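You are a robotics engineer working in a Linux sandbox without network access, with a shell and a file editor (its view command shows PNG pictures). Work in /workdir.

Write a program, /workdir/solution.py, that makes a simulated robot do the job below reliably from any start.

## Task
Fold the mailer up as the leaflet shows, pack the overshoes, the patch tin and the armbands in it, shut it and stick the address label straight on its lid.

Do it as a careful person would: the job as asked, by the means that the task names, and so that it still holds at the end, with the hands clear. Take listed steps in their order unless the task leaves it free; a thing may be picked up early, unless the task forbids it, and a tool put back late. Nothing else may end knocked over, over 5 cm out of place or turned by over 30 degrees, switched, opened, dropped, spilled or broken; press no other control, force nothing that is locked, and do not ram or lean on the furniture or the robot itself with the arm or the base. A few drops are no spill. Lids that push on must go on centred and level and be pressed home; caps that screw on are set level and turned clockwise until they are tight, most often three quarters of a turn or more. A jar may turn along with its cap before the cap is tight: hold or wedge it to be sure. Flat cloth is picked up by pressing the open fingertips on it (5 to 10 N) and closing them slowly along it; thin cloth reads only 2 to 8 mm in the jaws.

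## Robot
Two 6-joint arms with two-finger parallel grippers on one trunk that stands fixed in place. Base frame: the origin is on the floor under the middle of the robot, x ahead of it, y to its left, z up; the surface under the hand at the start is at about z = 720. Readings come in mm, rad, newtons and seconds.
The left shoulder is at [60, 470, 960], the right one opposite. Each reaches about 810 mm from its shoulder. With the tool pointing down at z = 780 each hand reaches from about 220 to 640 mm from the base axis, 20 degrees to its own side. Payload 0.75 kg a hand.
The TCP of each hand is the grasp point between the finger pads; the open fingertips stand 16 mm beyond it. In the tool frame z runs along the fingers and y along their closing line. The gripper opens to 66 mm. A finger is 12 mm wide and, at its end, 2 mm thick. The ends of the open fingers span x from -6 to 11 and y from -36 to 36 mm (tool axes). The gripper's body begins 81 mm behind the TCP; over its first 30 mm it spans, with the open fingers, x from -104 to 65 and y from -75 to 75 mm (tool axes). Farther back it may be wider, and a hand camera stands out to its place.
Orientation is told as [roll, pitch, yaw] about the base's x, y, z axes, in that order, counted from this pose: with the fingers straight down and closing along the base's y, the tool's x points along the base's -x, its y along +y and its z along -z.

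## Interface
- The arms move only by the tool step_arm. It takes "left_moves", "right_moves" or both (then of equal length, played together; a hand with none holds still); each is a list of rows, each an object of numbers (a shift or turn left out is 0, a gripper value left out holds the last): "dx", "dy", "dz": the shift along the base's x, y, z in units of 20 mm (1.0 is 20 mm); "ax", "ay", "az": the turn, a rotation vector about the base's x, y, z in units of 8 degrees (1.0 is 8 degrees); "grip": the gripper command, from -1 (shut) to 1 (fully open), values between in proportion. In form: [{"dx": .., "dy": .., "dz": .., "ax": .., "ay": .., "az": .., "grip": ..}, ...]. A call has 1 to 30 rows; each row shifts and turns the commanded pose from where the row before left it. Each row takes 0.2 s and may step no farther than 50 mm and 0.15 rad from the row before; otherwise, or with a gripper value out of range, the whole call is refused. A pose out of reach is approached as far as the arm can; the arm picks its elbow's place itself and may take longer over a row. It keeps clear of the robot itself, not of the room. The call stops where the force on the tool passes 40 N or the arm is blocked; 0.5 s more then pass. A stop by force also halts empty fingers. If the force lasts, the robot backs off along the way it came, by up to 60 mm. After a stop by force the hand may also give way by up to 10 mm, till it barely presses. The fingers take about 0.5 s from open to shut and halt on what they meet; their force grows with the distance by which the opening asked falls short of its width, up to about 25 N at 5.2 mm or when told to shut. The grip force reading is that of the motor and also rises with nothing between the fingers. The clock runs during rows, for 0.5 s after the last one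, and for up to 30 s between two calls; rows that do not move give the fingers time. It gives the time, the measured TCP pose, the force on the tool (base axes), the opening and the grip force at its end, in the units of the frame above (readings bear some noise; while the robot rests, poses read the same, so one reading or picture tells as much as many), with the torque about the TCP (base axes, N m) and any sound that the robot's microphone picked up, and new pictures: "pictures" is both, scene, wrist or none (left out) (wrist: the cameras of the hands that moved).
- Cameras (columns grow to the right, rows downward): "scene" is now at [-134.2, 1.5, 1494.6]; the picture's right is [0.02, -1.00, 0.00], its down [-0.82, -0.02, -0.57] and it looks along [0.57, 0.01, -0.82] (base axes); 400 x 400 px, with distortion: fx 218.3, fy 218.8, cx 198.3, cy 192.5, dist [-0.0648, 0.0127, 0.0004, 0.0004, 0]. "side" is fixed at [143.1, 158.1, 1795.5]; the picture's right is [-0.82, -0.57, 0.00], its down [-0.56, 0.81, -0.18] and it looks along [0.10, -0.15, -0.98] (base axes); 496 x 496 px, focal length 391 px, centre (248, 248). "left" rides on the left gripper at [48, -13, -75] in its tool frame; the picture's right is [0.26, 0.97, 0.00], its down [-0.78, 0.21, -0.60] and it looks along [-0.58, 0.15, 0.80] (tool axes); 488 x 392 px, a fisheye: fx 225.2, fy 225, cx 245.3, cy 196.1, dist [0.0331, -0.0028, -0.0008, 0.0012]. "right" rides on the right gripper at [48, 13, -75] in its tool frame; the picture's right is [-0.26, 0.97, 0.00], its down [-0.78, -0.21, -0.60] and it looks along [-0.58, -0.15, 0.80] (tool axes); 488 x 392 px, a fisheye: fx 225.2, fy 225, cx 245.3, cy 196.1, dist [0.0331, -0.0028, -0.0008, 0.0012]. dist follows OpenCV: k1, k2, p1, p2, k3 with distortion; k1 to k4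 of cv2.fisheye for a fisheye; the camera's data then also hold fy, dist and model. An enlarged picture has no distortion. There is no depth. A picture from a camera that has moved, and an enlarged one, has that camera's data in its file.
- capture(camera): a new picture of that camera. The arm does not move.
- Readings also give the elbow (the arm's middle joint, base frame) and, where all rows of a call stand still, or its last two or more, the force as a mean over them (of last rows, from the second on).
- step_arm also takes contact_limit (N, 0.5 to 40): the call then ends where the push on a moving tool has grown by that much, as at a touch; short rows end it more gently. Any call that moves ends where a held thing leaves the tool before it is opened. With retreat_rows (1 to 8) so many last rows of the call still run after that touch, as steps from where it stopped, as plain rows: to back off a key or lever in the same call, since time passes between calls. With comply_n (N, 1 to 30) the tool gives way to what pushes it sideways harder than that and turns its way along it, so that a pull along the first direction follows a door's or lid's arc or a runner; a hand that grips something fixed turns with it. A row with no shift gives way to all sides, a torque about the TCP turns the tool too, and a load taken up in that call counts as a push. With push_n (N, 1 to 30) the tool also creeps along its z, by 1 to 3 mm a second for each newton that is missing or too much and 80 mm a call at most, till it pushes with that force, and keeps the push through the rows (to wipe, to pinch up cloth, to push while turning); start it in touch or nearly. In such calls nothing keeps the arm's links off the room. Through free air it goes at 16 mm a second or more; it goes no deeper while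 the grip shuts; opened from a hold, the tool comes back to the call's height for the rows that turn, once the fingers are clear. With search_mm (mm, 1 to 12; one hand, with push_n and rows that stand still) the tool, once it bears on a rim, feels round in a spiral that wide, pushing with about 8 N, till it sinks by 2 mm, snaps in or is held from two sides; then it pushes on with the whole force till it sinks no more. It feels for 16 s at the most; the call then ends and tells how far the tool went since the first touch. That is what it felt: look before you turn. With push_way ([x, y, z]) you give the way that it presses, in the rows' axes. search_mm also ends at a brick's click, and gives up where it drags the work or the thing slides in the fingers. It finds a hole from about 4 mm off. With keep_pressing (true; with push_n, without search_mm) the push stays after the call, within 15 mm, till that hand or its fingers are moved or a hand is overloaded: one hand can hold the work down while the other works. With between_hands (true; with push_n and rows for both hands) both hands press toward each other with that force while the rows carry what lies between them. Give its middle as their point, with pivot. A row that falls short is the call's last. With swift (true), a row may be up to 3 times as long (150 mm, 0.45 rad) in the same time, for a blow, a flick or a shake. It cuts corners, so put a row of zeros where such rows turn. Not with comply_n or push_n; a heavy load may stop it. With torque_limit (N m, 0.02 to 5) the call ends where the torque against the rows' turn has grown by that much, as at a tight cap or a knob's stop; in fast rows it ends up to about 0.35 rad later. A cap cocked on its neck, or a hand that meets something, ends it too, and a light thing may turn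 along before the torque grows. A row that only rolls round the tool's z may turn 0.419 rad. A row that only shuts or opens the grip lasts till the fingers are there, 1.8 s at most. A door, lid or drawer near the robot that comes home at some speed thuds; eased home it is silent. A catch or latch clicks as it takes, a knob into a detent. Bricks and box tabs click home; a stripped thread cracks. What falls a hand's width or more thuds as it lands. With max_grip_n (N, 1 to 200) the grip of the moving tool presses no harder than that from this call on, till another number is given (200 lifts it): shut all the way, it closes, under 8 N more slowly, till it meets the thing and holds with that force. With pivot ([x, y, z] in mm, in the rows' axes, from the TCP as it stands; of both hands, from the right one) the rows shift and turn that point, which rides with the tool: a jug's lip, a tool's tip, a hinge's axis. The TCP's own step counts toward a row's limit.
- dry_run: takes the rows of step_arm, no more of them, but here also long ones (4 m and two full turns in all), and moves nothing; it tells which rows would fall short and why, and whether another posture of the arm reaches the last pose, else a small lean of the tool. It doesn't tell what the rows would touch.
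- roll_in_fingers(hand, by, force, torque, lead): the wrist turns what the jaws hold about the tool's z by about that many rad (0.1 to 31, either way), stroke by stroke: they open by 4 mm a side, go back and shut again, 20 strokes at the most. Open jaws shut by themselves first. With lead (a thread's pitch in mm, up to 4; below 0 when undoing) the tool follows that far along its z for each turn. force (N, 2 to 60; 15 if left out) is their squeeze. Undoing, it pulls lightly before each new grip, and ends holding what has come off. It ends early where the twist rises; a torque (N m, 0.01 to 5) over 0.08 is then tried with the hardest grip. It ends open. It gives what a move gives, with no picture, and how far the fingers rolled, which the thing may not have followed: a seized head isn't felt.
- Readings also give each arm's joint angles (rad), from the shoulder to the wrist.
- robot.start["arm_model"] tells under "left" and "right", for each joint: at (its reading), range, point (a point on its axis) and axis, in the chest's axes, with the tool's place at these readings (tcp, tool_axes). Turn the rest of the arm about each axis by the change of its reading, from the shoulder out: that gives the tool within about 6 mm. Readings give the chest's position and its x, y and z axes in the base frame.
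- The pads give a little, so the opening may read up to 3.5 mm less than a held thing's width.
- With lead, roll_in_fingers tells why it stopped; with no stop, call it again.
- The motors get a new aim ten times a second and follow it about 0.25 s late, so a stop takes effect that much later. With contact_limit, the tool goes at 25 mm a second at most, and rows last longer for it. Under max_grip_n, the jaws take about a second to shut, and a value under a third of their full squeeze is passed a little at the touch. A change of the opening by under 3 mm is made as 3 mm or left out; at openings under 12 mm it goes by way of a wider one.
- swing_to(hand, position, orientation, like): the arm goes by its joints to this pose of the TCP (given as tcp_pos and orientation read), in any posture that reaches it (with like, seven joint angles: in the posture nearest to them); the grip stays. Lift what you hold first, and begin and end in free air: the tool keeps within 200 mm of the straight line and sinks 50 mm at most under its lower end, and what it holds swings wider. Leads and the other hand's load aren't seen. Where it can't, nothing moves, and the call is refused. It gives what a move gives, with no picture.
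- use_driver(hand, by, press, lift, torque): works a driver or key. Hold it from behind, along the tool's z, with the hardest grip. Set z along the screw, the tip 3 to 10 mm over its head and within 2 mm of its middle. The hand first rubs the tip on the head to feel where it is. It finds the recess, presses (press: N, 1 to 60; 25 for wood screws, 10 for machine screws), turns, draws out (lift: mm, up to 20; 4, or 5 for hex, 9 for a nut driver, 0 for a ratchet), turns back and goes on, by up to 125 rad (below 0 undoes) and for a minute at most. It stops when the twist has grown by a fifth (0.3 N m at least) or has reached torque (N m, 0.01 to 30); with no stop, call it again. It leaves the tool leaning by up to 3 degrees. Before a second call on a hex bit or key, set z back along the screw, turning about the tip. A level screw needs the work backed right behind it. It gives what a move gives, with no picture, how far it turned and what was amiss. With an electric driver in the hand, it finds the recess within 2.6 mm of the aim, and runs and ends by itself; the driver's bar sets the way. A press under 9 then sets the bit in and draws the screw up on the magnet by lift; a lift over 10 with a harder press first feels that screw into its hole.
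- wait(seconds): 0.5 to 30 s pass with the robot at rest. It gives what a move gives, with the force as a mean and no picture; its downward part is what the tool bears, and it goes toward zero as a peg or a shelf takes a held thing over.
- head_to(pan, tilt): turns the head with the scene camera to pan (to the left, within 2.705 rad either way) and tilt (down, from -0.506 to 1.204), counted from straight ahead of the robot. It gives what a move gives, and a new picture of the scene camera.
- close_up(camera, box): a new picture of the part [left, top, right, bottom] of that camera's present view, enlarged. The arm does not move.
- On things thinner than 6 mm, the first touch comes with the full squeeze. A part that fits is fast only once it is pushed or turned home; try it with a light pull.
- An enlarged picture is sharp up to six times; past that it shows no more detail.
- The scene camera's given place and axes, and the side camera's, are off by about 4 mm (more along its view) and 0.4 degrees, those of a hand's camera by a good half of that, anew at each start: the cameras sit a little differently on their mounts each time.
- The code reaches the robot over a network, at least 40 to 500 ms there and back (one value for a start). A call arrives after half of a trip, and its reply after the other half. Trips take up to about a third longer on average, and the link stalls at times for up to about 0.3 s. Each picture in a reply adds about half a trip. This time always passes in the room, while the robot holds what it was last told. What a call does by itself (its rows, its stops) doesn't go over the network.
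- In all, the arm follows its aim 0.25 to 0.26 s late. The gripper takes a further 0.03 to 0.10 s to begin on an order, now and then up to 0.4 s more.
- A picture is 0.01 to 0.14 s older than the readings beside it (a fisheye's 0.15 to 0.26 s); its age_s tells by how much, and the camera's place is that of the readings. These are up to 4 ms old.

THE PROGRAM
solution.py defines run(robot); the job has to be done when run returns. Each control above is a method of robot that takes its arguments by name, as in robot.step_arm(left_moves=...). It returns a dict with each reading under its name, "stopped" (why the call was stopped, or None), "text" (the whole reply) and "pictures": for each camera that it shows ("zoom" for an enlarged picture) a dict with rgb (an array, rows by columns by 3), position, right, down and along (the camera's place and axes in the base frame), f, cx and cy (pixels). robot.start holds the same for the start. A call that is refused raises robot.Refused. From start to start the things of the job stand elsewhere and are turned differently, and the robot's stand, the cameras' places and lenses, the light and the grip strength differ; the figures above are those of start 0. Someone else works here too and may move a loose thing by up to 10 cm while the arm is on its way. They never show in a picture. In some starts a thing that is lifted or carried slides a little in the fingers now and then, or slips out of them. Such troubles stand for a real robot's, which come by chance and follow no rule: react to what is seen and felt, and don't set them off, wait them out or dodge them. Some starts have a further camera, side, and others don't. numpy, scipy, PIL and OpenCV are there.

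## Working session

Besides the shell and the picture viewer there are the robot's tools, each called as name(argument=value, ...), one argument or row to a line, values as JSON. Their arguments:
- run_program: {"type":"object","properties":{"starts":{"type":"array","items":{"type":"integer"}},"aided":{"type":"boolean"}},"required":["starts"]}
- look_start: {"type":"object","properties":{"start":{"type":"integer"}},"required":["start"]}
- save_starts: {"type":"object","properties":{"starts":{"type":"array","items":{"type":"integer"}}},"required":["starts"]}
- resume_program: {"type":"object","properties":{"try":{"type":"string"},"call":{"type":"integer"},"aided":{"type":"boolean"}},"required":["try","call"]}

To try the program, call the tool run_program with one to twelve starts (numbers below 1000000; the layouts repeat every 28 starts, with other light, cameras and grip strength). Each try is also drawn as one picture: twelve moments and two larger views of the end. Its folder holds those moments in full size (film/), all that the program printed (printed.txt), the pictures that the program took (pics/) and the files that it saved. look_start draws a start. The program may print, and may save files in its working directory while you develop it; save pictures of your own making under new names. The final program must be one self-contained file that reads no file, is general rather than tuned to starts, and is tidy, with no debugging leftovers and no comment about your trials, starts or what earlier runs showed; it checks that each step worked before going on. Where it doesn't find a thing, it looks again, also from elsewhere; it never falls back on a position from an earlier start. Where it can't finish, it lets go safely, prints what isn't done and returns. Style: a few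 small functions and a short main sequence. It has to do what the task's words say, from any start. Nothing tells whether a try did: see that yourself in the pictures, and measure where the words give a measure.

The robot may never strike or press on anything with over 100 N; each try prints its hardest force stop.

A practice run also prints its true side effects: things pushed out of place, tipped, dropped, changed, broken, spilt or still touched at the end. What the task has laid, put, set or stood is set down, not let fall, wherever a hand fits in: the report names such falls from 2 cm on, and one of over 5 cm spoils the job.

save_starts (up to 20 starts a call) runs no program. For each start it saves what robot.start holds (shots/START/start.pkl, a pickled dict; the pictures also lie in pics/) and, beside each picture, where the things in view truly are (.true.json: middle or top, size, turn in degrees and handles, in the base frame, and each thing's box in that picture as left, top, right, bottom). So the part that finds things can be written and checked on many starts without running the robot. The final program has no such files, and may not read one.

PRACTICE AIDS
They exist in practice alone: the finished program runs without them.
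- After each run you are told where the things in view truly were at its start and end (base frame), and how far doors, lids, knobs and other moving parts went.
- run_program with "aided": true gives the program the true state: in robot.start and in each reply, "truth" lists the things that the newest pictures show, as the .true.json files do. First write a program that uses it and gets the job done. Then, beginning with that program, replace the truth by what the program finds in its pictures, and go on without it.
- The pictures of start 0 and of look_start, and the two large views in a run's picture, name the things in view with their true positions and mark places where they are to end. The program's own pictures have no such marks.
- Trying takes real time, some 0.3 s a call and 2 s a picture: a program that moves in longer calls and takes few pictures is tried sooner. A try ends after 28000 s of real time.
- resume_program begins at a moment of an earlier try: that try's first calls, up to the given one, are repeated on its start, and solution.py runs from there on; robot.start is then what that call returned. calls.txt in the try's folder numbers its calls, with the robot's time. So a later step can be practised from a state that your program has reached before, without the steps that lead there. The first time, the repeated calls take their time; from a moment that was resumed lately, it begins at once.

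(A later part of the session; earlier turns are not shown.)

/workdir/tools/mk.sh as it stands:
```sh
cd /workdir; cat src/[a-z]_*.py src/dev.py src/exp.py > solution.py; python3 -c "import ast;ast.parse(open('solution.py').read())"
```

```bash
cd /workdir && cat src/dev.py src/exp.py && cat tools/last.sh tools/fake.py
```

```text
# ---------------------------------------------------------------- development harness
import pickle, time, traceback, os, copy
np.set_printoptions(precision=1, suppress=True, linewidth=200)
LOG = []; NOTE = []
def note(*a):
    NOTE.append(f"[{BASE + len(LOG)}] " + " ".join(str(x) for x in a))
BASE = 0
class Recorder:
    def __init__(s, robot):
        s._r = robot; s.start = robot.start; s.Refused = robot.Refused
    def __getattr__(s, name):
        def f(**kw):
            t = time.time(); r = getattr(s._r, name)(**kw)
            LOG.append((name, kw, r, time.time() - t))
            extra = [l for l in r['text'].split('\n') if not l.startswith(('left_', 'right_', 'time', 'chest', 'head', 'left joints', 'right joints', 'taken', 'truth')) and 'of its own' not in l]
            if extra or r['stopped']: note('  TEXT', extra, r['stopped'])
            return r
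        return f
def dev_save():
    pickle.dump(LOG, open('log.pkl', 'wb')); open('notes.txt', 'w').write('\n'.join(NOTE) + '\n')
def checkpoint(rig, name):
    r = rig.robot; rig.robot = None
    pickle.dump((BASE + len(LOG), rig.__dict__ | {'arms': {h: a.__dict__ for h, a in rig.arms.items()}}), open(f'cp_{name}.pkl', 'wb')); rig.robot = r
    note('CHECKPOINT', name); print('cp', name, BASE + len(LOG))
def restore(robot, run, name):
    global BASE
    BASE, d = pickle.load(open(f'/workdir/runs/{run}/cp_{name}.pkl', 'rb'))
    rig = Rig.__new__(Rig); rig.__dict__.update(d); rig.robot = robot
    for h, a in d['arms'].items():
        arm = Arm.__new__(Arm); arm.bent = np.zeros(6); arm.__dict__.update(a); rig.arms[h] = arm
    return rig
def dbg(rig, point, half=130, cam='side', tag=''):
    """debug picture; also notes the truth"""
    if cam == 'side':
        pic = rig.side; u, v = project(pic, point); w = max(42, pic['f'] * half / ((point - pic['position']) @ pic['along']))
        u, v = np.clip([u, v], w, 496 - w)
        r = rig.call('close_up', camera='side', box=[int(u - w), int(v - w), int(u + w), int(v + w)])
    else:
        scene_zoom(rig, point, half); r = LOG[-1][2]
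    note(tag, truth_line(r))
    return r
def truth_line(r):
    T = r.get('truth') or []
    sh = lambda n: ''.join(w[0].upper() if w in ('left', 'right') else w[:2] for w in n.split()[1:])
    return ' '.join([f"{sh(t['name'])}={t['now']:.0f}" for t in T if 'now' in t and abs(t['now']) > 0.6] + [f"{t['name']}@{t['centre']},{t['yaw']},{t.get('tilt')}" for t in T if t['name'] == 'mailer'])
def true_state(rig, tag=None, half=150):
    """box pose (calibrated frame) and hinge angles from the truth of a side zoom"""
    r = dbg(rig, vec(*rig.blank[:2], 760), half, tag=tag or '')
    T = {t['name']: t for t in r['truth']}
    piv = {'mailer': (0, 0), 'mailer front wall': (0, -54), 'mailer back wall': (0, 54), 'mailer left outer wall': (-93.3, 0), 'mailer right outer wall': (93.3, 0)}
    have = [n for n in piv if n in T]
    if 'mailer' in T:
        m = T['mailer']
        f = lambda x: np.r_[np.concatenate([(rot_z(np.radians(x[2]))[:2, :2] @ piv[n] + x[:2] - np.array(T[n].get('pivot', T[n]['centre'])[:2])) for n in have]), x[2] - m['yaw']]
        x = least_squares(f, np.r_[m['centre'][:2], m['yaw']]).x
        if not hasattr(rig, 'true_off'): rig.true_off = rig.blank - x; note('true_off', rig.true_off)
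        rig.blank = x + rig.true_off
    rig.true_things = getattr(rig, 'true_things', {}) | {t[0]: t for t in true_things(r['truth'])}
    rig.true = getattr(rig, 'true', {}) | {TRUE_NAMES[n[7:]]: t['now'] for n, t in T.items() if 'now' in t}
    return rig.true
TRUE_NAMES = {'front wall': 'front', 'back wall': 'back', 'lid': 'lid', 'tuck flap': 'flap'}
for _h in SIDE:
    for _a, _b in (('front ear',) * 2, ('back ear',) * 2, ('lid wing', 'wing'), ('outer wall', 'outer'), ('wall top', 'top'), ('inner wall', 'inner')):
        TRUE_NAMES[f'{_h} {_a}'] = f'{_h} {_b}'
PARTS = {'rail': ((-26, -75, -127), (19, 75, -95)), 'd405': ((-112, -23, -152), (-58, 23, -100)), 'mount': ((-58, -15, -166), (-24, 15, -116)),
         'fish': ((33, -24, -104), (61, 24, -80)), 'stalk': ((16, -21, -126), (56, 21, -101)), 'motor': ((-32, -37, -186), (24, 37, -127)), 'wrist': ((-38, -36, -250), (30, 36, -186))}
def _surf(lo, hi, d=12):
    g = np.stack(np.meshgrid(*[np.linspace(a, b, max(2, int((b - a) / d) + 1)) for a, b in zip(lo, hi)], indexing='ij'), -1).reshape(-1, 3)
    return g[((g == lo) | (g == hi)).any(1)]
PART_PTS = {k: _surf(*v) for k, v in PARTS.items()}
def finger_pts(gap, s):
    out = []
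    for d in list(np.arange(0, 71, 3.5)) + [82, 95]:
        e = min(d, 68)
        for x in np.linspace(-4.85 - .36 * e, 4.85 + .2 * e, 4):
            for y in (min(.1 * d, 7), 2.5 + .42 * e): out.append((x, s * (gap / 2 + y), -d))
    return np.array(out)
def box_dist(P, lo, hi):
    q = np.abs(P - (np.array(lo) + hi) / 2) - (np.array(hi) - lo) / 2
    return np.linalg.norm(np.maximum(q, 0), axis=-1) + np.minimum(q.max(-1), 0)
def poly_dist(P, poly):
    A = np.array(poly, float); B = np.roll(A, -1, 0); d = B - A
    w = P[:, None, :2] - A; t = np.clip((w * d).sum(-1) / (d * d).sum(-1), 0, 1)
    e = np.linalg.norm(w - t[..., None] * d, axis=-1).min(1)
    cross = ((A[:, 1] > P[:, None, 1]) != (B[:, 1] > P[:, None, 1])) & (P[:, None, 0] < A[:, 0] + w[..., 1] * d[:, 0] / (d[:, 1] + 1e-9))
    return np.hypot(np.where(cross.sum(1) % 2, 0, e), np.maximum(np.abs(P[:, 2]) - 1.5, 0))
def clearances(poses, gaps, qs=None, panels=None, things=(), fingers=False, only=None, far=30):
    """poses: hand -> fingertip pose. Returns sorted list of (distance, what)"""
    out = []; W = {}
    for h, (p, R) in poses.items():
        W[h] = {k: v @ R.T + p for k, v in PART_PTS.items()}
        W[h]['finger'] = np.vstack([finger_pts(gaps[h], s) for s in (1, -1)]) @ R.T + p
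        if qs and qs.get(h) is not None:
            pts = chain(h, qs[h])[2]; d = unit(pts[3] - pts[2]); a = unit(np.cross(d, [0, 0, 1])); b = np.cross(d, a)
            W[h]['fore'] = np.array([pts[2] + t * (pts[3] - pts[2]) + 36 * (i * a + j * b) for t in np.linspace(0, 1, 16) for i, j in ((1, 0), (-1, 0), (0, 1), (0, -1), (.8, .8), (-.8, .8), (.8, -.8), (-.8, -.8))])
    pc = {n: (p + R @ vec(*np.mean(PANELS[n][3], 0), 0), np.linalg.norm(np.array(PANELS[n][3]) - np.mean(PANELS[n][3], 0), axis=1).max()) for n, (p, R) in (panels or {}).items()}
    for h in (only or poses):
        for k, P in W[h].items():
            m = P.mean(0); rad = np.linalg.norm(P - m, axis=1).max() + far
            if k != 'finger': out.append((P[:, 2].min() - TABLE, f'{h} {k}-table'))
            if m[0] - rad < 182 and m[2] - rad < 835: out.append((box_dist(P, (-400, -700, 773), (182, 700, 835)).min(), f'{h} {k}-deck'))
            if m[0] + rad > 575: out.append((np.maximum((575 - P[:, 0]) * .875 + (P[:, 2] - 720) * .485, P[:, 2] - 995).min(), f'{h} {k}-leaflet'))
            for n, c, size, yaw in things:
                if P[:, 2].min() < c[2] + size[2] / 2 + far and np.linalg.norm(m - c) < rad + np.linalg.norm(size) / 2:
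                    out.append((box_dist((P - c) @ rot_z(np.radians(yaw)), -np.array(size) / 2, np.array(size) / 2).min(), f'{h} {k}-{n}'))
            if panels and (fingers or k != 'finger'):
                for n, (p, R) in panels.items():
                    if np.linalg.norm(m - pc[n][0]) < rad + pc[n][1]:
                        L = (P - p) @ R; L = L[np.abs(L[:, 2]) < far + 2]
                        if len(L): out.append((poly_dist(L, PANELS[n][3]).min(), f'{h} {k}-{n}'))
            for o, (p, R) in poses.items():
                if o != h and np.linalg.norm(m - p + 125 * R[:, 2]) < rad + 135:
                    L = (P - p) @ R
                    for k2, (lo, hi) in PARTS.items(): out.append((box_dist(L, lo, hi).min(), f'{h} {k}-{o} {k2}'))
    if len(poses) == 2 and np.linalg.norm(poses['left'][0] - poses['right'][0]) < 200:
        out.append((np.linalg.norm(W['left']['finger'][::3, None] - W['right']['finger'][None, ::3], axis=-1).min(), 'finger-finger'))
    return sorted(out)
def true_things(T):
    out = []
    for t in T:
        if t['name'] in ('overshoes', 'patch tin', 'armbands', 'small order board', 'label feeder'): out.append((t['name'], np.array(t['centre']), t['size'], t['yaw']))
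    return out
FINGERS = True
def caller():
    import sys
    f = sys._getframe(2); st = []; sw = f.f_code.co_name == 'swing'
    while f:
        if f.f_code.co_name not in ('_checked', 'move', 'swing', 'run', '<module>', 'settle', 'one', 'f') and 'sol' in f.f_code.co_filename: st.append(f'{f.f_code.co_name}:{f.f_lineno}')
        f = f.f_back
    return '<'.join(st[:2]) + (' swing' if sw else '')
_play = Rig.play
def _checked(self, full, jaws={}):
    worst = {}; who = caller(); paths = {h: [q for q, _ in P] for h, P in full.items()}
    n = len(next(iter(paths.values())))
    for k in sorted(set(list(range(0, n, 2)) + [n - 1])):
        qs = {h: paths[h][k] if h in paths else a.q for h, a in self.arms.items()}
        for d, w in clearances({h: a.pose(qs[h]) for h, a in self.arms.items()}, {h: a.opening + (jaws.get(h, a.opening) - a.opening) * k / n for h, a in self.arms.items()}, qs, panels=panel_poses(place_of(*self.blank), self.angles) if hasattr(self,'angles') and self.blank is not None else None, things=list(getattr(self, 'true_things', {}).values()), only=list(paths), far=8, fingers=who.endswith('swing'))[:3]:
            if d < 6 and not ('finger-' in w and w.split('-')[1] in ('overshoes', 'patch tin', 'armbands', 'small order board')): worst[w] = min(worst.get(w, 99), round(d))
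    for h, P in paths.items():
        m = min(abs(q[4]) for q in P)
        if m < 0.15: worst[h + ' q5'] = round(float(m), 2)
    if worst: note('  CLEAR', who, {k.replace('right','R').replace('left','L'): v for k, v in worst.items()})
    return _play(self, full, jaws)
if globals().get('CHECK', True): Rig.play = _checked
def where(rig, hand, finger=0):
    a = rig.arms[hand]; p, R = a.pose(); at, B = place_of(*rig.blank)
    return B.T @ (p + R[:, 1] * SIDE[hand] * finger * a.gap / 2 - at) * [SIDE[hand], 1, 1]
def rep(rig, tag, hand=None, finger=0, half=230):
    if hand: note(tag, where(rig, hand, finger), rig.arms[hand].force, round(rig.arms[hand].gap, 1))
    return true_state(rig, '     ' if hand else tag, half)
def look(rig, tag='look'):
    rig.angles = true_state(rig, tag, 260)
def find_obstacles(rig):
    rig.obstacles = {n: (c[0], c[1], yaw, size[0], size[1]) for n, c, size, yaw in rig.true_things.values() if n in ('small order board', 'label feeder')}

_joints = Arm.joints
def _joints2(self, pose, near=None):
    q = _joints(self, pose, near); e = np.degrees(apart(self.pose(q), pose)[1])
    if e > 6: note('  CLEAR', caller(), {self.hand[0].upper() + ' leant': -round(e)})
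    return q
Arm.joints = _joints2
def trial(rig,hand,v,force,lean=12):
    aim=(90,lean,0); radius=49.3
    def at(d,z): return spot(rig,hand,(90+d,v,z),aim,-1)
    arm=rig.arms[hand]; other=rig.arms[OTHER[hand]]; held=other.goal
    push=force*unit((other.pose()[0]-at(radius,0)[0])*[1,1,0]); out=[]
    def n(t): out.append(f"{where(rig,hand,-1)}{arm.gap-g0:.1f}")
    rig.move(**{hand:[at(radius+7,30),at(radius+7,6)]}); g0=arm.gap
    rig.move(step=3,free=False,**{hand:[pressing(at(radius+7,0),1.2),pressing(at(radius-1,0),1.2),pushing(at(radius-1,0),push-[0,0,1.2]),pushing(at(radius-1,0),push)]}); n('push')
    deeper=1
    while arm.gap-g0<0.8 and deeper<8:
        deeper+=1.5
        rig.move(free=False,**{hand:pushing(at(radius-deeper,0),push)}); n('more')
    rig.move(step=2,free=False,**{hand:[pushing(at(*arc(radius-deeper,a,1.5)),push) for a in (5,10)]}); n('up')
    T=true_state(rig,'',230); NOTE.pop(); note(hand[0],force,*out,'ear',T[hand+' front ear'],rig.blank)
    rig.move(step=5,free=False,**{hand:at(radius+8,12),other.hand:held})
def run(robot):
    robot=Recorder(robot); rig=restore(robot,'050_start9','dragged')
    try:
        for hand in ('right','left'):
            rig.grip(**{hand:60}); rig.swing(**{hand:spot(rig,hand,(147,-82,90),(90,12,0),-1)})
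            hold(rig,OTHER[hand],25,-82,(90,25,0)); look(rig)
            for force in (5,5,5,7,7): trial(rig,hand,-82,force)
            lift(rig,hand,80); lift(rig,OTHER[hand],80)
    except Exception: print(traceback.format_exc()[-400:])
    finally: dev_save()
cd /workdir; d=runs/$(ls runs|tail -1); echo $d; cat $d/notes.txt | grep -v "${1:-zzzz}" | cut -c1-220 | sed 's/mailer@//' | awk '{ if ($0 ~ /^\[[0-9]+\]       /) { sub(/^\[[0-9]+\] +/," | "); printf "%s", $0 } else printf "\n%s", $0 } END {print ""}'
"""offline check of the moves: python3 tools/fake.py 'code using rig' layouts..."""
import sys,pickle,subprocess,collections,multiprocessing
subprocess.run('sh /workdir/tools/mk.sh',shell=True,cwd='/workdir')
src=open('/workdir/solution.py').read(); exec(compile(src,'/workdir/solution.py','exec'))
sys.path.insert(0,'/workdir/tools'); from layouts import things as lay_things, rect
def _play(self,paths,jaws={}):
    for h,P in paths.items():
        arm=self.arms[h]; arm.q=arm.aim=P[-1][0]; p,R=arm.pose()
        if p[2]<TABLE+3:
            q=arm.solve(vec(p[0],p[1],TABLE+3),R,arm.q)
            if q is not None: arm.q=q
        self.rows+=len(P)/len(paths)
    for h,mm in jaws.items(): self.arms[h].opening=self.arms[h].gap=mm
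Arm.learn=lambda s:None
def _call(s,name,**k):
    for a in s.arms.values(): a.gap=a.opening
    s.rows+=k.get('seconds',0)*5+4
Rig.call=_call
def look(rig,*a,**k): pass
def rep(*a,**k): pass
def checkpoint(*a): pass
def one(arg):
    code,s=arg; NOTE.clear()
    class R: start=pickle.load(open(f'/workdir/shots/{s}/start.pkl','rb'))
    rig=Rig(R); T,o=lay_things(s); rig.true_things=o; rig.angles={}; rig.rows=0; rig.T=T
    rig.blank=vec(*T['mailer']['centre'][:2],T['mailer']['yaw'])
    for h,a in rig.arms.items(): a.q=a.aim=a.joints(REST[h]); a.goal=REST[h]
    try: exec(code,globals(),{'rig':rig,'s':s})
    except Trouble as e: note('  CLEAR',caller_of(e),{'TROUBLE '+str(e)[:30]:-99})
    return s,list(NOTE),rig.rows/5
def caller_of(e): return '>'.join(f'{f.name}:{f.lineno}' for f in [f for f in traceback.extract_tb(e.__traceback__) if f.name not in('move','swing','joints','<dictcomp>','<module>','one')][-2:])
if __name__=='__main__':
    L=[int(x) for x in sys.argv[2:]] or [0,3,9,12,20,27]
    with multiprocessing.Pool() as P: res=P.map(one,[(sys.argv[1],s) for s in L])
    W=collections.defaultdict(lambda:collections.defaultdict(list))
    for s,notes,t in res:
        for n in notes:
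            if 'CLEAR' in n:
                head,d=n.split('CLEAR ')[1].split(' {',1)
                for k,v in eval('{'+d).items(): W[head][k].append((v,s))
    for head,d in W.items(): print(head,'; '.join(f"{k} {min(v)[0]}@{min(v)[1]}x{len({s for _,s in v})}" for k,v in d.items()))
    print('time',round(max(t for _,_,t in res)))
```

```bash
cd /workdir && cat src/c_vis.py
```

```text
# ---------------------------------------------------------------- cameras and edges

AXES = ("right", "down", "along")


def project(pic, points):
    """Pixel positions of points."""
    d = np.asarray(points, float) - pic["position"]
    x, y, z = (d @ pic[k] for k in AXES)
    k = pic.get("dist")
    if pic.get("model") == "fisheye":
        r = np.hypot(x, y) + 1e-9
        t = np.arctan2(r, z)
        s = t * (1 + t**2 * (k[0] + t**2 * (k[1] + t**2 * (k[2] + t**2 * k[3])))) / r
    else:
        z = np.maximum(z, 1e-3)
        r2 = np.minimum((x * x + y * y) / (z * z), 3.0)
        s = (1.0 if k is None else 1 + r2 * (k[0] + r2 * k[1])) / z
    return np.stack([pic["cx"] + pic["f"] * s * x, pic["cy"] + pic.get("fy", pic["f"]) * s * y], -1)


def nudged(pic, by):
    """The same picture with its camera shifted (mm) and turned (degrees)."""
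    R = turn(np.radians(by[3:6]))
    return {**pic, "position": pic["position"] + by[:3], **{k: R @ pic[k] for k in AXES}}


def carried(pic, pose):
    """A picture whose camera is given in the frame 'pose', with the camera in the outer frame."""
    return {**pic, "position": pose[0] + pose[1] @ pic["position"], **{k: pose[1] @ pic[k] for k in AXES}}


def inverse(pose):
    return -pose[1].T @ pose[0], pose[1].T


def sample(image, at):
    """Image values at pixel positions; NaN outside."""
    if image.ndim == 3:
        return np.stack([sample(image[..., k], at) for k in range(image.shape[2])], -1)
    return map_coordinates(image, [at[..., 1], at[..., 0]], order=1, cval=np.nan)


def smooth(pic):
    if "smooth" not in pic:
        pic["smooth"] = cv2.GaussianBlur(pic["rgb"].astype(np.float32), (0, 0), 0.7)
    return pic["smooth"]


def tealness(rgb):
    """About 0.25 on the card, near 0 on grey and black things, about -0.35 on wood."""
    return (rgb[..., 1] - rgb[..., 0]) / (rgb[..., 1] + rgb[..., 0] + 12)


def seek_edges(pic, points, along, outward, reach, score):
    """Search across model edges for the best step in the picture: its place, the direction searched, and success."""
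    at = project(pic, points)
    t = project(pic, points + along) - at
    n = unit(np.c_[t[:, 1], -t[:, 0]])
    n *= np.where(((project(pic, points + outward) - at) * n).sum(1) < 0, -1, 1)[:, None]
    s = np.arange(-reach - 3, reach + 3.1, 0.5)
    strip = sample(smooth(pic), at[:, None] + s[:, None] * n[:, None])
    s = s[6:-6]
    step = np.nan_to_num(score(strip[:, :-12], strip[:, 4:-8], strip[:, 8:-4], strip[:, 12:]))
    step *= 1 - 0.4 * np.abs(s) / reach
    best = step.max(1)
    weight = np.maximum(step - 0.6 * best[:, None], 0) * (np.abs(s - s[step.argmax(1), None]) < 2)
    return at + ((weight @ s) / (weight.sum(1) + 1e-9))[:, None] * n, n, best > 1


def card_to_wood(deep, inner, outer, far):
    return (tealness(inner) - tealness(outer)) / 0.1 * (tealness(deep) > 0.08) * (tealness(far) < -0.12)


def dark_to_light(deep, inner, outer, far):
    return np.linalg.norm(outer - inner, axis=-1) / 10 * (deep.max(-1) < 100) * (outer.max(-1) > inner.max(-1))


def fit_edges(views, guess, spread, reaches, score):
    """Fit parameters to edges. views(x) lists (picture, points, along, outward); spread is the guess's uncertainty.

    Gives the parameters, the square root of their information, and the count of edge points that agree."""
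    x = guess = np.array(guess, float)
    for reach in reaches:
        found = [seek_edges(*view, reach, score) for view in views(x)]

        def misfit(x):
            off = [((project(view[0], view[1][ok]) - at[ok]) * n[ok]).sum(1) for view, (at, n, ok) in zip(views(x), found)]
            return np.concatenate(off)

        for _ in range(3):
            off = misfit(x)
            slope = np.stack([(misfit(x + 0.01 * e) - off) / 0.01 for e in np.eye(len(x))], 1)
            weight = 1 / np.sqrt(1 + (off / max(0.5, reach / 5)) ** 2)
            A = np.vstack([slope * weight[:, None], np.diag(1 / np.asarray(spread, float))])
            x = x - np.linalg.lstsq(A, np.r_[off * weight, (x - guess) / spread], rcond=None)[0]
    return x, np.linalg.qr(slope * weight[:, None], mode="r"), int((np.abs(misfit(x)) < 1).sum())


def top_view(pic, xs, ys, z):
    """The picture as seen from above on a level plane, indexed [x, y]."""
    x, y = np.meshgrid(xs, ys, indexing="ij")
    return sample(smooth(pic), project(pic, np.stack([x, y, np.full_like(x, z)], -1)))


def scene_zoom(rig, point, half):
    """An enlarged picture of the head's camera around a point, with its calibrated pose."""
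    whole = rig.scene
    u, v = project(whole, point)
    size = whole["rgb"].shape[0]
    w = np.clip(whole["f"] * half / ((point - whole["position"]) @ whole["along"]), size / 12, size / 2)
    u, v = np.clip([u, v], w, size - w)
    box = [int(round(k)) for k in (u - w, v - w, u + w, v + w)]
    return nudged(rig.call("close_up", camera="scene", box=box)["pictures"]["zoom"], rig.scene_error)


def hand_picture(rig, hand):
    """A picture of a hand's camera, with the camera given from the fingertips in tool axes."""
    reply = rig.call("wait", seconds=0.5)
    pic = rig.call("capture", camera=hand)["pictures"][hand]
    R = Rotation.from_euler("xyz", reply[hand + "_orientation"]).as_matrix() @ DOWN
    return carried(pic, inverse((reply[hand + "_tcp_pos"] + R @ TIP, R)))


def hand_look(rig, hand):
    """A picture of a hand's camera, with its calibrated pose."""
    arm = rig.arms[hand]
    pic = nudged(hand_picture(rig, hand), arm.mount)
    return carried(pic, arm.pose())


# ---------------------------------------------------------------- the flat blank, and calibration on it

SHEET = 722.0   # height at which the flat card's edges show
HALF_CUT = [(0, -106), (5.2, -107.1), (9.1, -111.1), (11.2, -116.7), (90, -116.7), (92, -114.5), (114.7, -113),
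            (139.3, -98.6), (139.3, -61.1), (135.5, -57), (156.7, -55.4), (156.8, -51.2), (223.4, -48), (223.5, -39),
            (226.4, -36.5), (226.4, -20), (223.5, -17), (223.5, 17), (226.4, 20), (226.4, 36.5), (223.5, 39),
            (223.4, 48), (156.8, 51.2), (156.7, 55.4), (135.5, 57), (139.3, 61.1), (139.3, 98.8), (114.8, 113),
            (91.7, 114.7), (90.5, 120.6), (99.4, 124.3), (108, 130), (118.2, 139.8), (127.6, 151.5), (135.6, 164),
            (135.5, 195.5), (82.8, 214.7), (82.6, 221.6), (77.2, 222), (77.1, 256.7), (75.6, 263.9), (71.7, 270.1),
            (64, 276), (55.8, 277.8)]
CUT = np.array(HALF_CUT + [(-u, v) for u, v in HALF_CUT[:0:-1]], float)
SLOTS = [np.array([(84.1, 17.1), (84.1, 39.5), (88.8, 39.5), (88.8, 17.1)]) * [a, b] for a in (1, -1) for b in (1, -1)]


def place_of(x, y, yaw, z=TABLE):
    """Frame of the mailer: u to its right, v toward the lid, w up from the table; yaw in degrees."""
    return vec(x, y, z), rot_z(np.radians(yaw))


def rim(polygon, step=4.0, hole=False):
    """Points along a flat polygon's sides, with the sides' directions and outward normals."""
    after = np.roll(polygon, -1, 0)
    sense = np.sign((polygon[:, 0] * after[:, 1] - after[:, 0] * polygon[:, 1]).sum()) * (-1 if hole else 1)
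    rows = []
    for a, b in zip(polygon, after):
        n, t = int(np.linalg.norm(b - a) / step), unit(b - a)
        rows += [[(*(a + (k + 0.5) / n * (b - a)), 0), (*t, 0), (t[1] * sense, -t[0] * sense, 0)] for k in range(n)]
    return np.array(rows).transpose(1, 0, 2)


def put(edges, pose):
    return edges[0] @ pose[1].T + pose[0], edges[1] @ pose[1].T, edges[2] @ pose[1].T


BLANK_EDGES = np.concatenate([rim(CUT)] + [rim(slot, hole=True) for slot in SLOTS], 1)


def finger_edges(gap):
    """The three straight outlines of each finger that its camera sees, from the fingertips."""
    lines = [((4.87, 2.5, 0), (8.2, 16.8, -40), (1, 1, 0)), ((4.87, 0, 0), (-9.7, 0, 0), (0, -1, 1)),
             ((-4.84, 0, 0), (-17.9, 4.9, -50), (-1, -1, 0))]
    rows = [np.array([vec(*a) + t * vec(*d) + [0, gap / 2, 0], unit(vec(*d)), unit(vec(*n))]) * [1, s, 1]
            for s in (1, -1) for a, d, n in lines for t in np.linspace(0.15, 0.9, 7)]
    return np.array(rows).transpose(1, 0, 2)


def search_blank(pic):
    """Rough place of the flat blank in a picture, and how well it fits."""
    xs, ys = np.arange(-100.0, 900, 5), np.arange(-700.0, 700, 5)
    teal = np.nan_to_num(tealness(top_view(pic, xs, ys, SHEET)))
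    votes = ((teal > 0.08) * 1.0 - (teal < -0.12)).astype(np.float32)
    best = (-np.inf,)
    for yaw in range(-180, 180, 3):
        shape = np.zeros((129, 129), np.uint8)
        corners = CUT @ rot_z(np.radians(yaw))[:2, :2].T / 5 + 64
        cv2.fillPoly(shape, [np.round(corners[:, ::-1] * 16).astype(np.int32)], 1, shift=4)
        pattern = 2.0 * shape - cv2.dilate(shape, np.ones((7, 7), np.uint8))
        match = cv2.matchTemplate(votes, pattern.astype(np.float32), cv2.TM_CCORR) / np.abs(pattern).sum()
        i, j = np.unravel_index(match.argmax(), match.shape)
        best = max(best, (match[i, j], xs[i + 64], ys[j + 64], yaw))
    return vec(*best[1:]), best[0]


def fit_blank(pics, guess, reaches=(10, 5, 3)):
    def views(x):
        return [(pic, *put(BLANK_EDGES, place_of(*x, SHEET))) for pic in pics]
    x, _, count = fit_edges(views, guess, [20, 20, 8], reaches, card_to_wood)
    return x, count


def camera_on_blank(pics, blank, spread, reaches):
    """Pose of a camera in the blank's frame, from its pictures of the blank, and that pose's weight."""
    pics = [carried(pic, inverse(place_of(*blank, SHEET))) for pic in pics]
    x, weight, count = fit_edges(lambda x: [(nudged(pic, x), *BLANK_EDGES) for pic in pics], np.zeros(6), spread,
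                                 reaches, card_to_wood)
    return (nudged(pics[0], x), weight) if count > 70 else None


def camera_misfit(pic, blank, seen):
    pic = carried(pic, inverse(place_of(*blank, SHEET)))
    axes, seen_axes = (np.stack([p[k] for k in AXES], 1) for p in (pic, seen[0]))
    off = np.r_[pic["position"] - seen[0]["position"], np.degrees(turn_of(axes @ seen_axes.T))]
    noise = np.diag([0.3, 0.3, 0.3, 0.1, 0.1, 0.1]) ** 2 + np.linalg.inv(seen[1].T @ seen[1] + 1e-6 * np.eye(6))
    return np.linalg.solve(np.linalg.cholesky(noise), off)


def solve_errors(rig, blank, scene_pics, shots):
    """One fit of the blank's place and of the errors of both arms and all cameras. shots: (hand, q, gap, picture)."""
    scene = camera_on_blank(scene_pics, blank, [8, 8, 8, 0.8, 0.8, 0.8], (6, 3, 3))
    seen, mounts = [], {}
    for hand, arm in rig.arms.items():
        own = [(q, gap, pic) for h, q, gap, pic in shots if h == hand]
        mounts[hand] = fit_edges(lambda x: [(nudged(pic, x), *finger_edges(gap)) for _, gap, pic in own], np.zeros(6),
                                 [4, 4, 4, 0.3, 0.3, 0.3], (14, 6, 3), dark_to_light)[:2]
        for q, _, pic in own:
            fit = camera_on_blank([carried(nudged(pic, mounts[hand][0]), arm.pose(q))], blank, [15, 15, 15, 5, 5, 5],
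                                  (40, 25, 12, 6, 3, 3))
            if fit:
                seen.append((hand, q, pic, fit))
    if scene is None or any(sum(s[0] == hand for s in seen) < 4 for hand in SIDE):
        return None
    spread = np.r_[[30, 30, 10], [4, 4, 4, 0.4, 0.4, 0.4], ([1.5, 1, 1, 4, 3, 3] + [4] * 3 + [0.5] * 3 + [3] * 3 + [0.3] * 3) * 2]
    start = np.r_[blank, np.zeros(42)]

    def misfit(x):
        out = [(x - start) / spread, camera_misfit(nudged(scene_pics[0], x[3:9]), x[:3], scene)]
        for k, (hand, arm) in enumerate(rig.arms.items()):
            arm.set_errors(x[9 + 18 * k:27 + 18 * k])
            out.append(mounts[hand][1] @ (arm.mount - mounts[hand][0]) / 2)
        for hand, q, pic, fit in seen:
            arm = rig.arms[hand]
            out.append(camera_misfit(carried(nudged(pic, arm.mount), arm.pose(q)), x[:3], fit))
        return np.concatenate(out)

    x = least_squares(misfit, start, x_scale=spread, max_nfev=8).x
    x = least_squares(misfit, x, x_scale=spread, loss="soft_l1", f_scale=2, max_nfev=8).x
    left_over = np.sqrt(np.mean(misfit(x)[len(x):] ** 2))
    rig.scene_error = x[3:9]
    note("calibration", len(seen), round(left_over, 2), x[:9], "\n", x[9:27], "\n", x[27:])
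    return x[:3] if left_over < 3 else None


REST = {"left": (vec(270, 470, 960), tool()), "right": (vec(270, -470, 960), tool())}
# fingertips from the blank's middle (x, y to the hand's own side, z), and the tool's azimuth, lean and yaw
SURVEY = [((70, 170, 170), (0, 0, 0)), ((40, 130, 130), (110, 35, 60)), ((30, 90, 110), (70, 22, 110)),
          ((60, 150, 120), (120, 45, 140)), ((110, 130, 150), (10, 30, 40)), ((90, 100, 120), (60, 20, -30)),
          ((40, 170, 200), (60, 0, 70))]


def calibrate(rig):
    """Find the blank and take the arms' and cameras' errors from pictures of it."""
    rig.swing(**REST)
    rig.scene = rig.call("head_to", pan=0.0, tilt=1.0)["pictures"]["scene"]
    rig.scene_error = np.zeros(6)
    blank, match = search_blank(scene_zoom(rig, vec(380, 0, TABLE), 480))
    note("search", blank, match)
    at, R = place_of(*blank)
    blank, _ = fit_blank([scene_zoom(rig, at + R @ vec(0, 80, 0), 290)], blank)
    tiles = [scene_zoom(rig, at + R @ vec(u, v, 0), 150) for u, v in ((-120, 10), (120, 10), (0, 190))]
    shots = []
    for hand, s in SIDE.items():
        for (x, y, z), (toward, lean, yaw) in SURVEY:
            goal = vec(320 + x, 0.5 * blank[1] - s * y, TABLE + z), tool(s * toward, lean, s * yaw)
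            if rig.arms[hand].solve(*goal) is not None:
                rig.swing(**{hand: goal})
                pic = hand_picture(rig, hand)
                shots.append((hand, rig.arms[hand].q, rig.arms[hand].gap, pic))
        rig.swing(**{hand: REST[hand]})
    blank = solve_errors(rig, blank, tiles, shots)
    for arm in rig.arms.values():
        arm.goal = arm.pose()
    return blank
```

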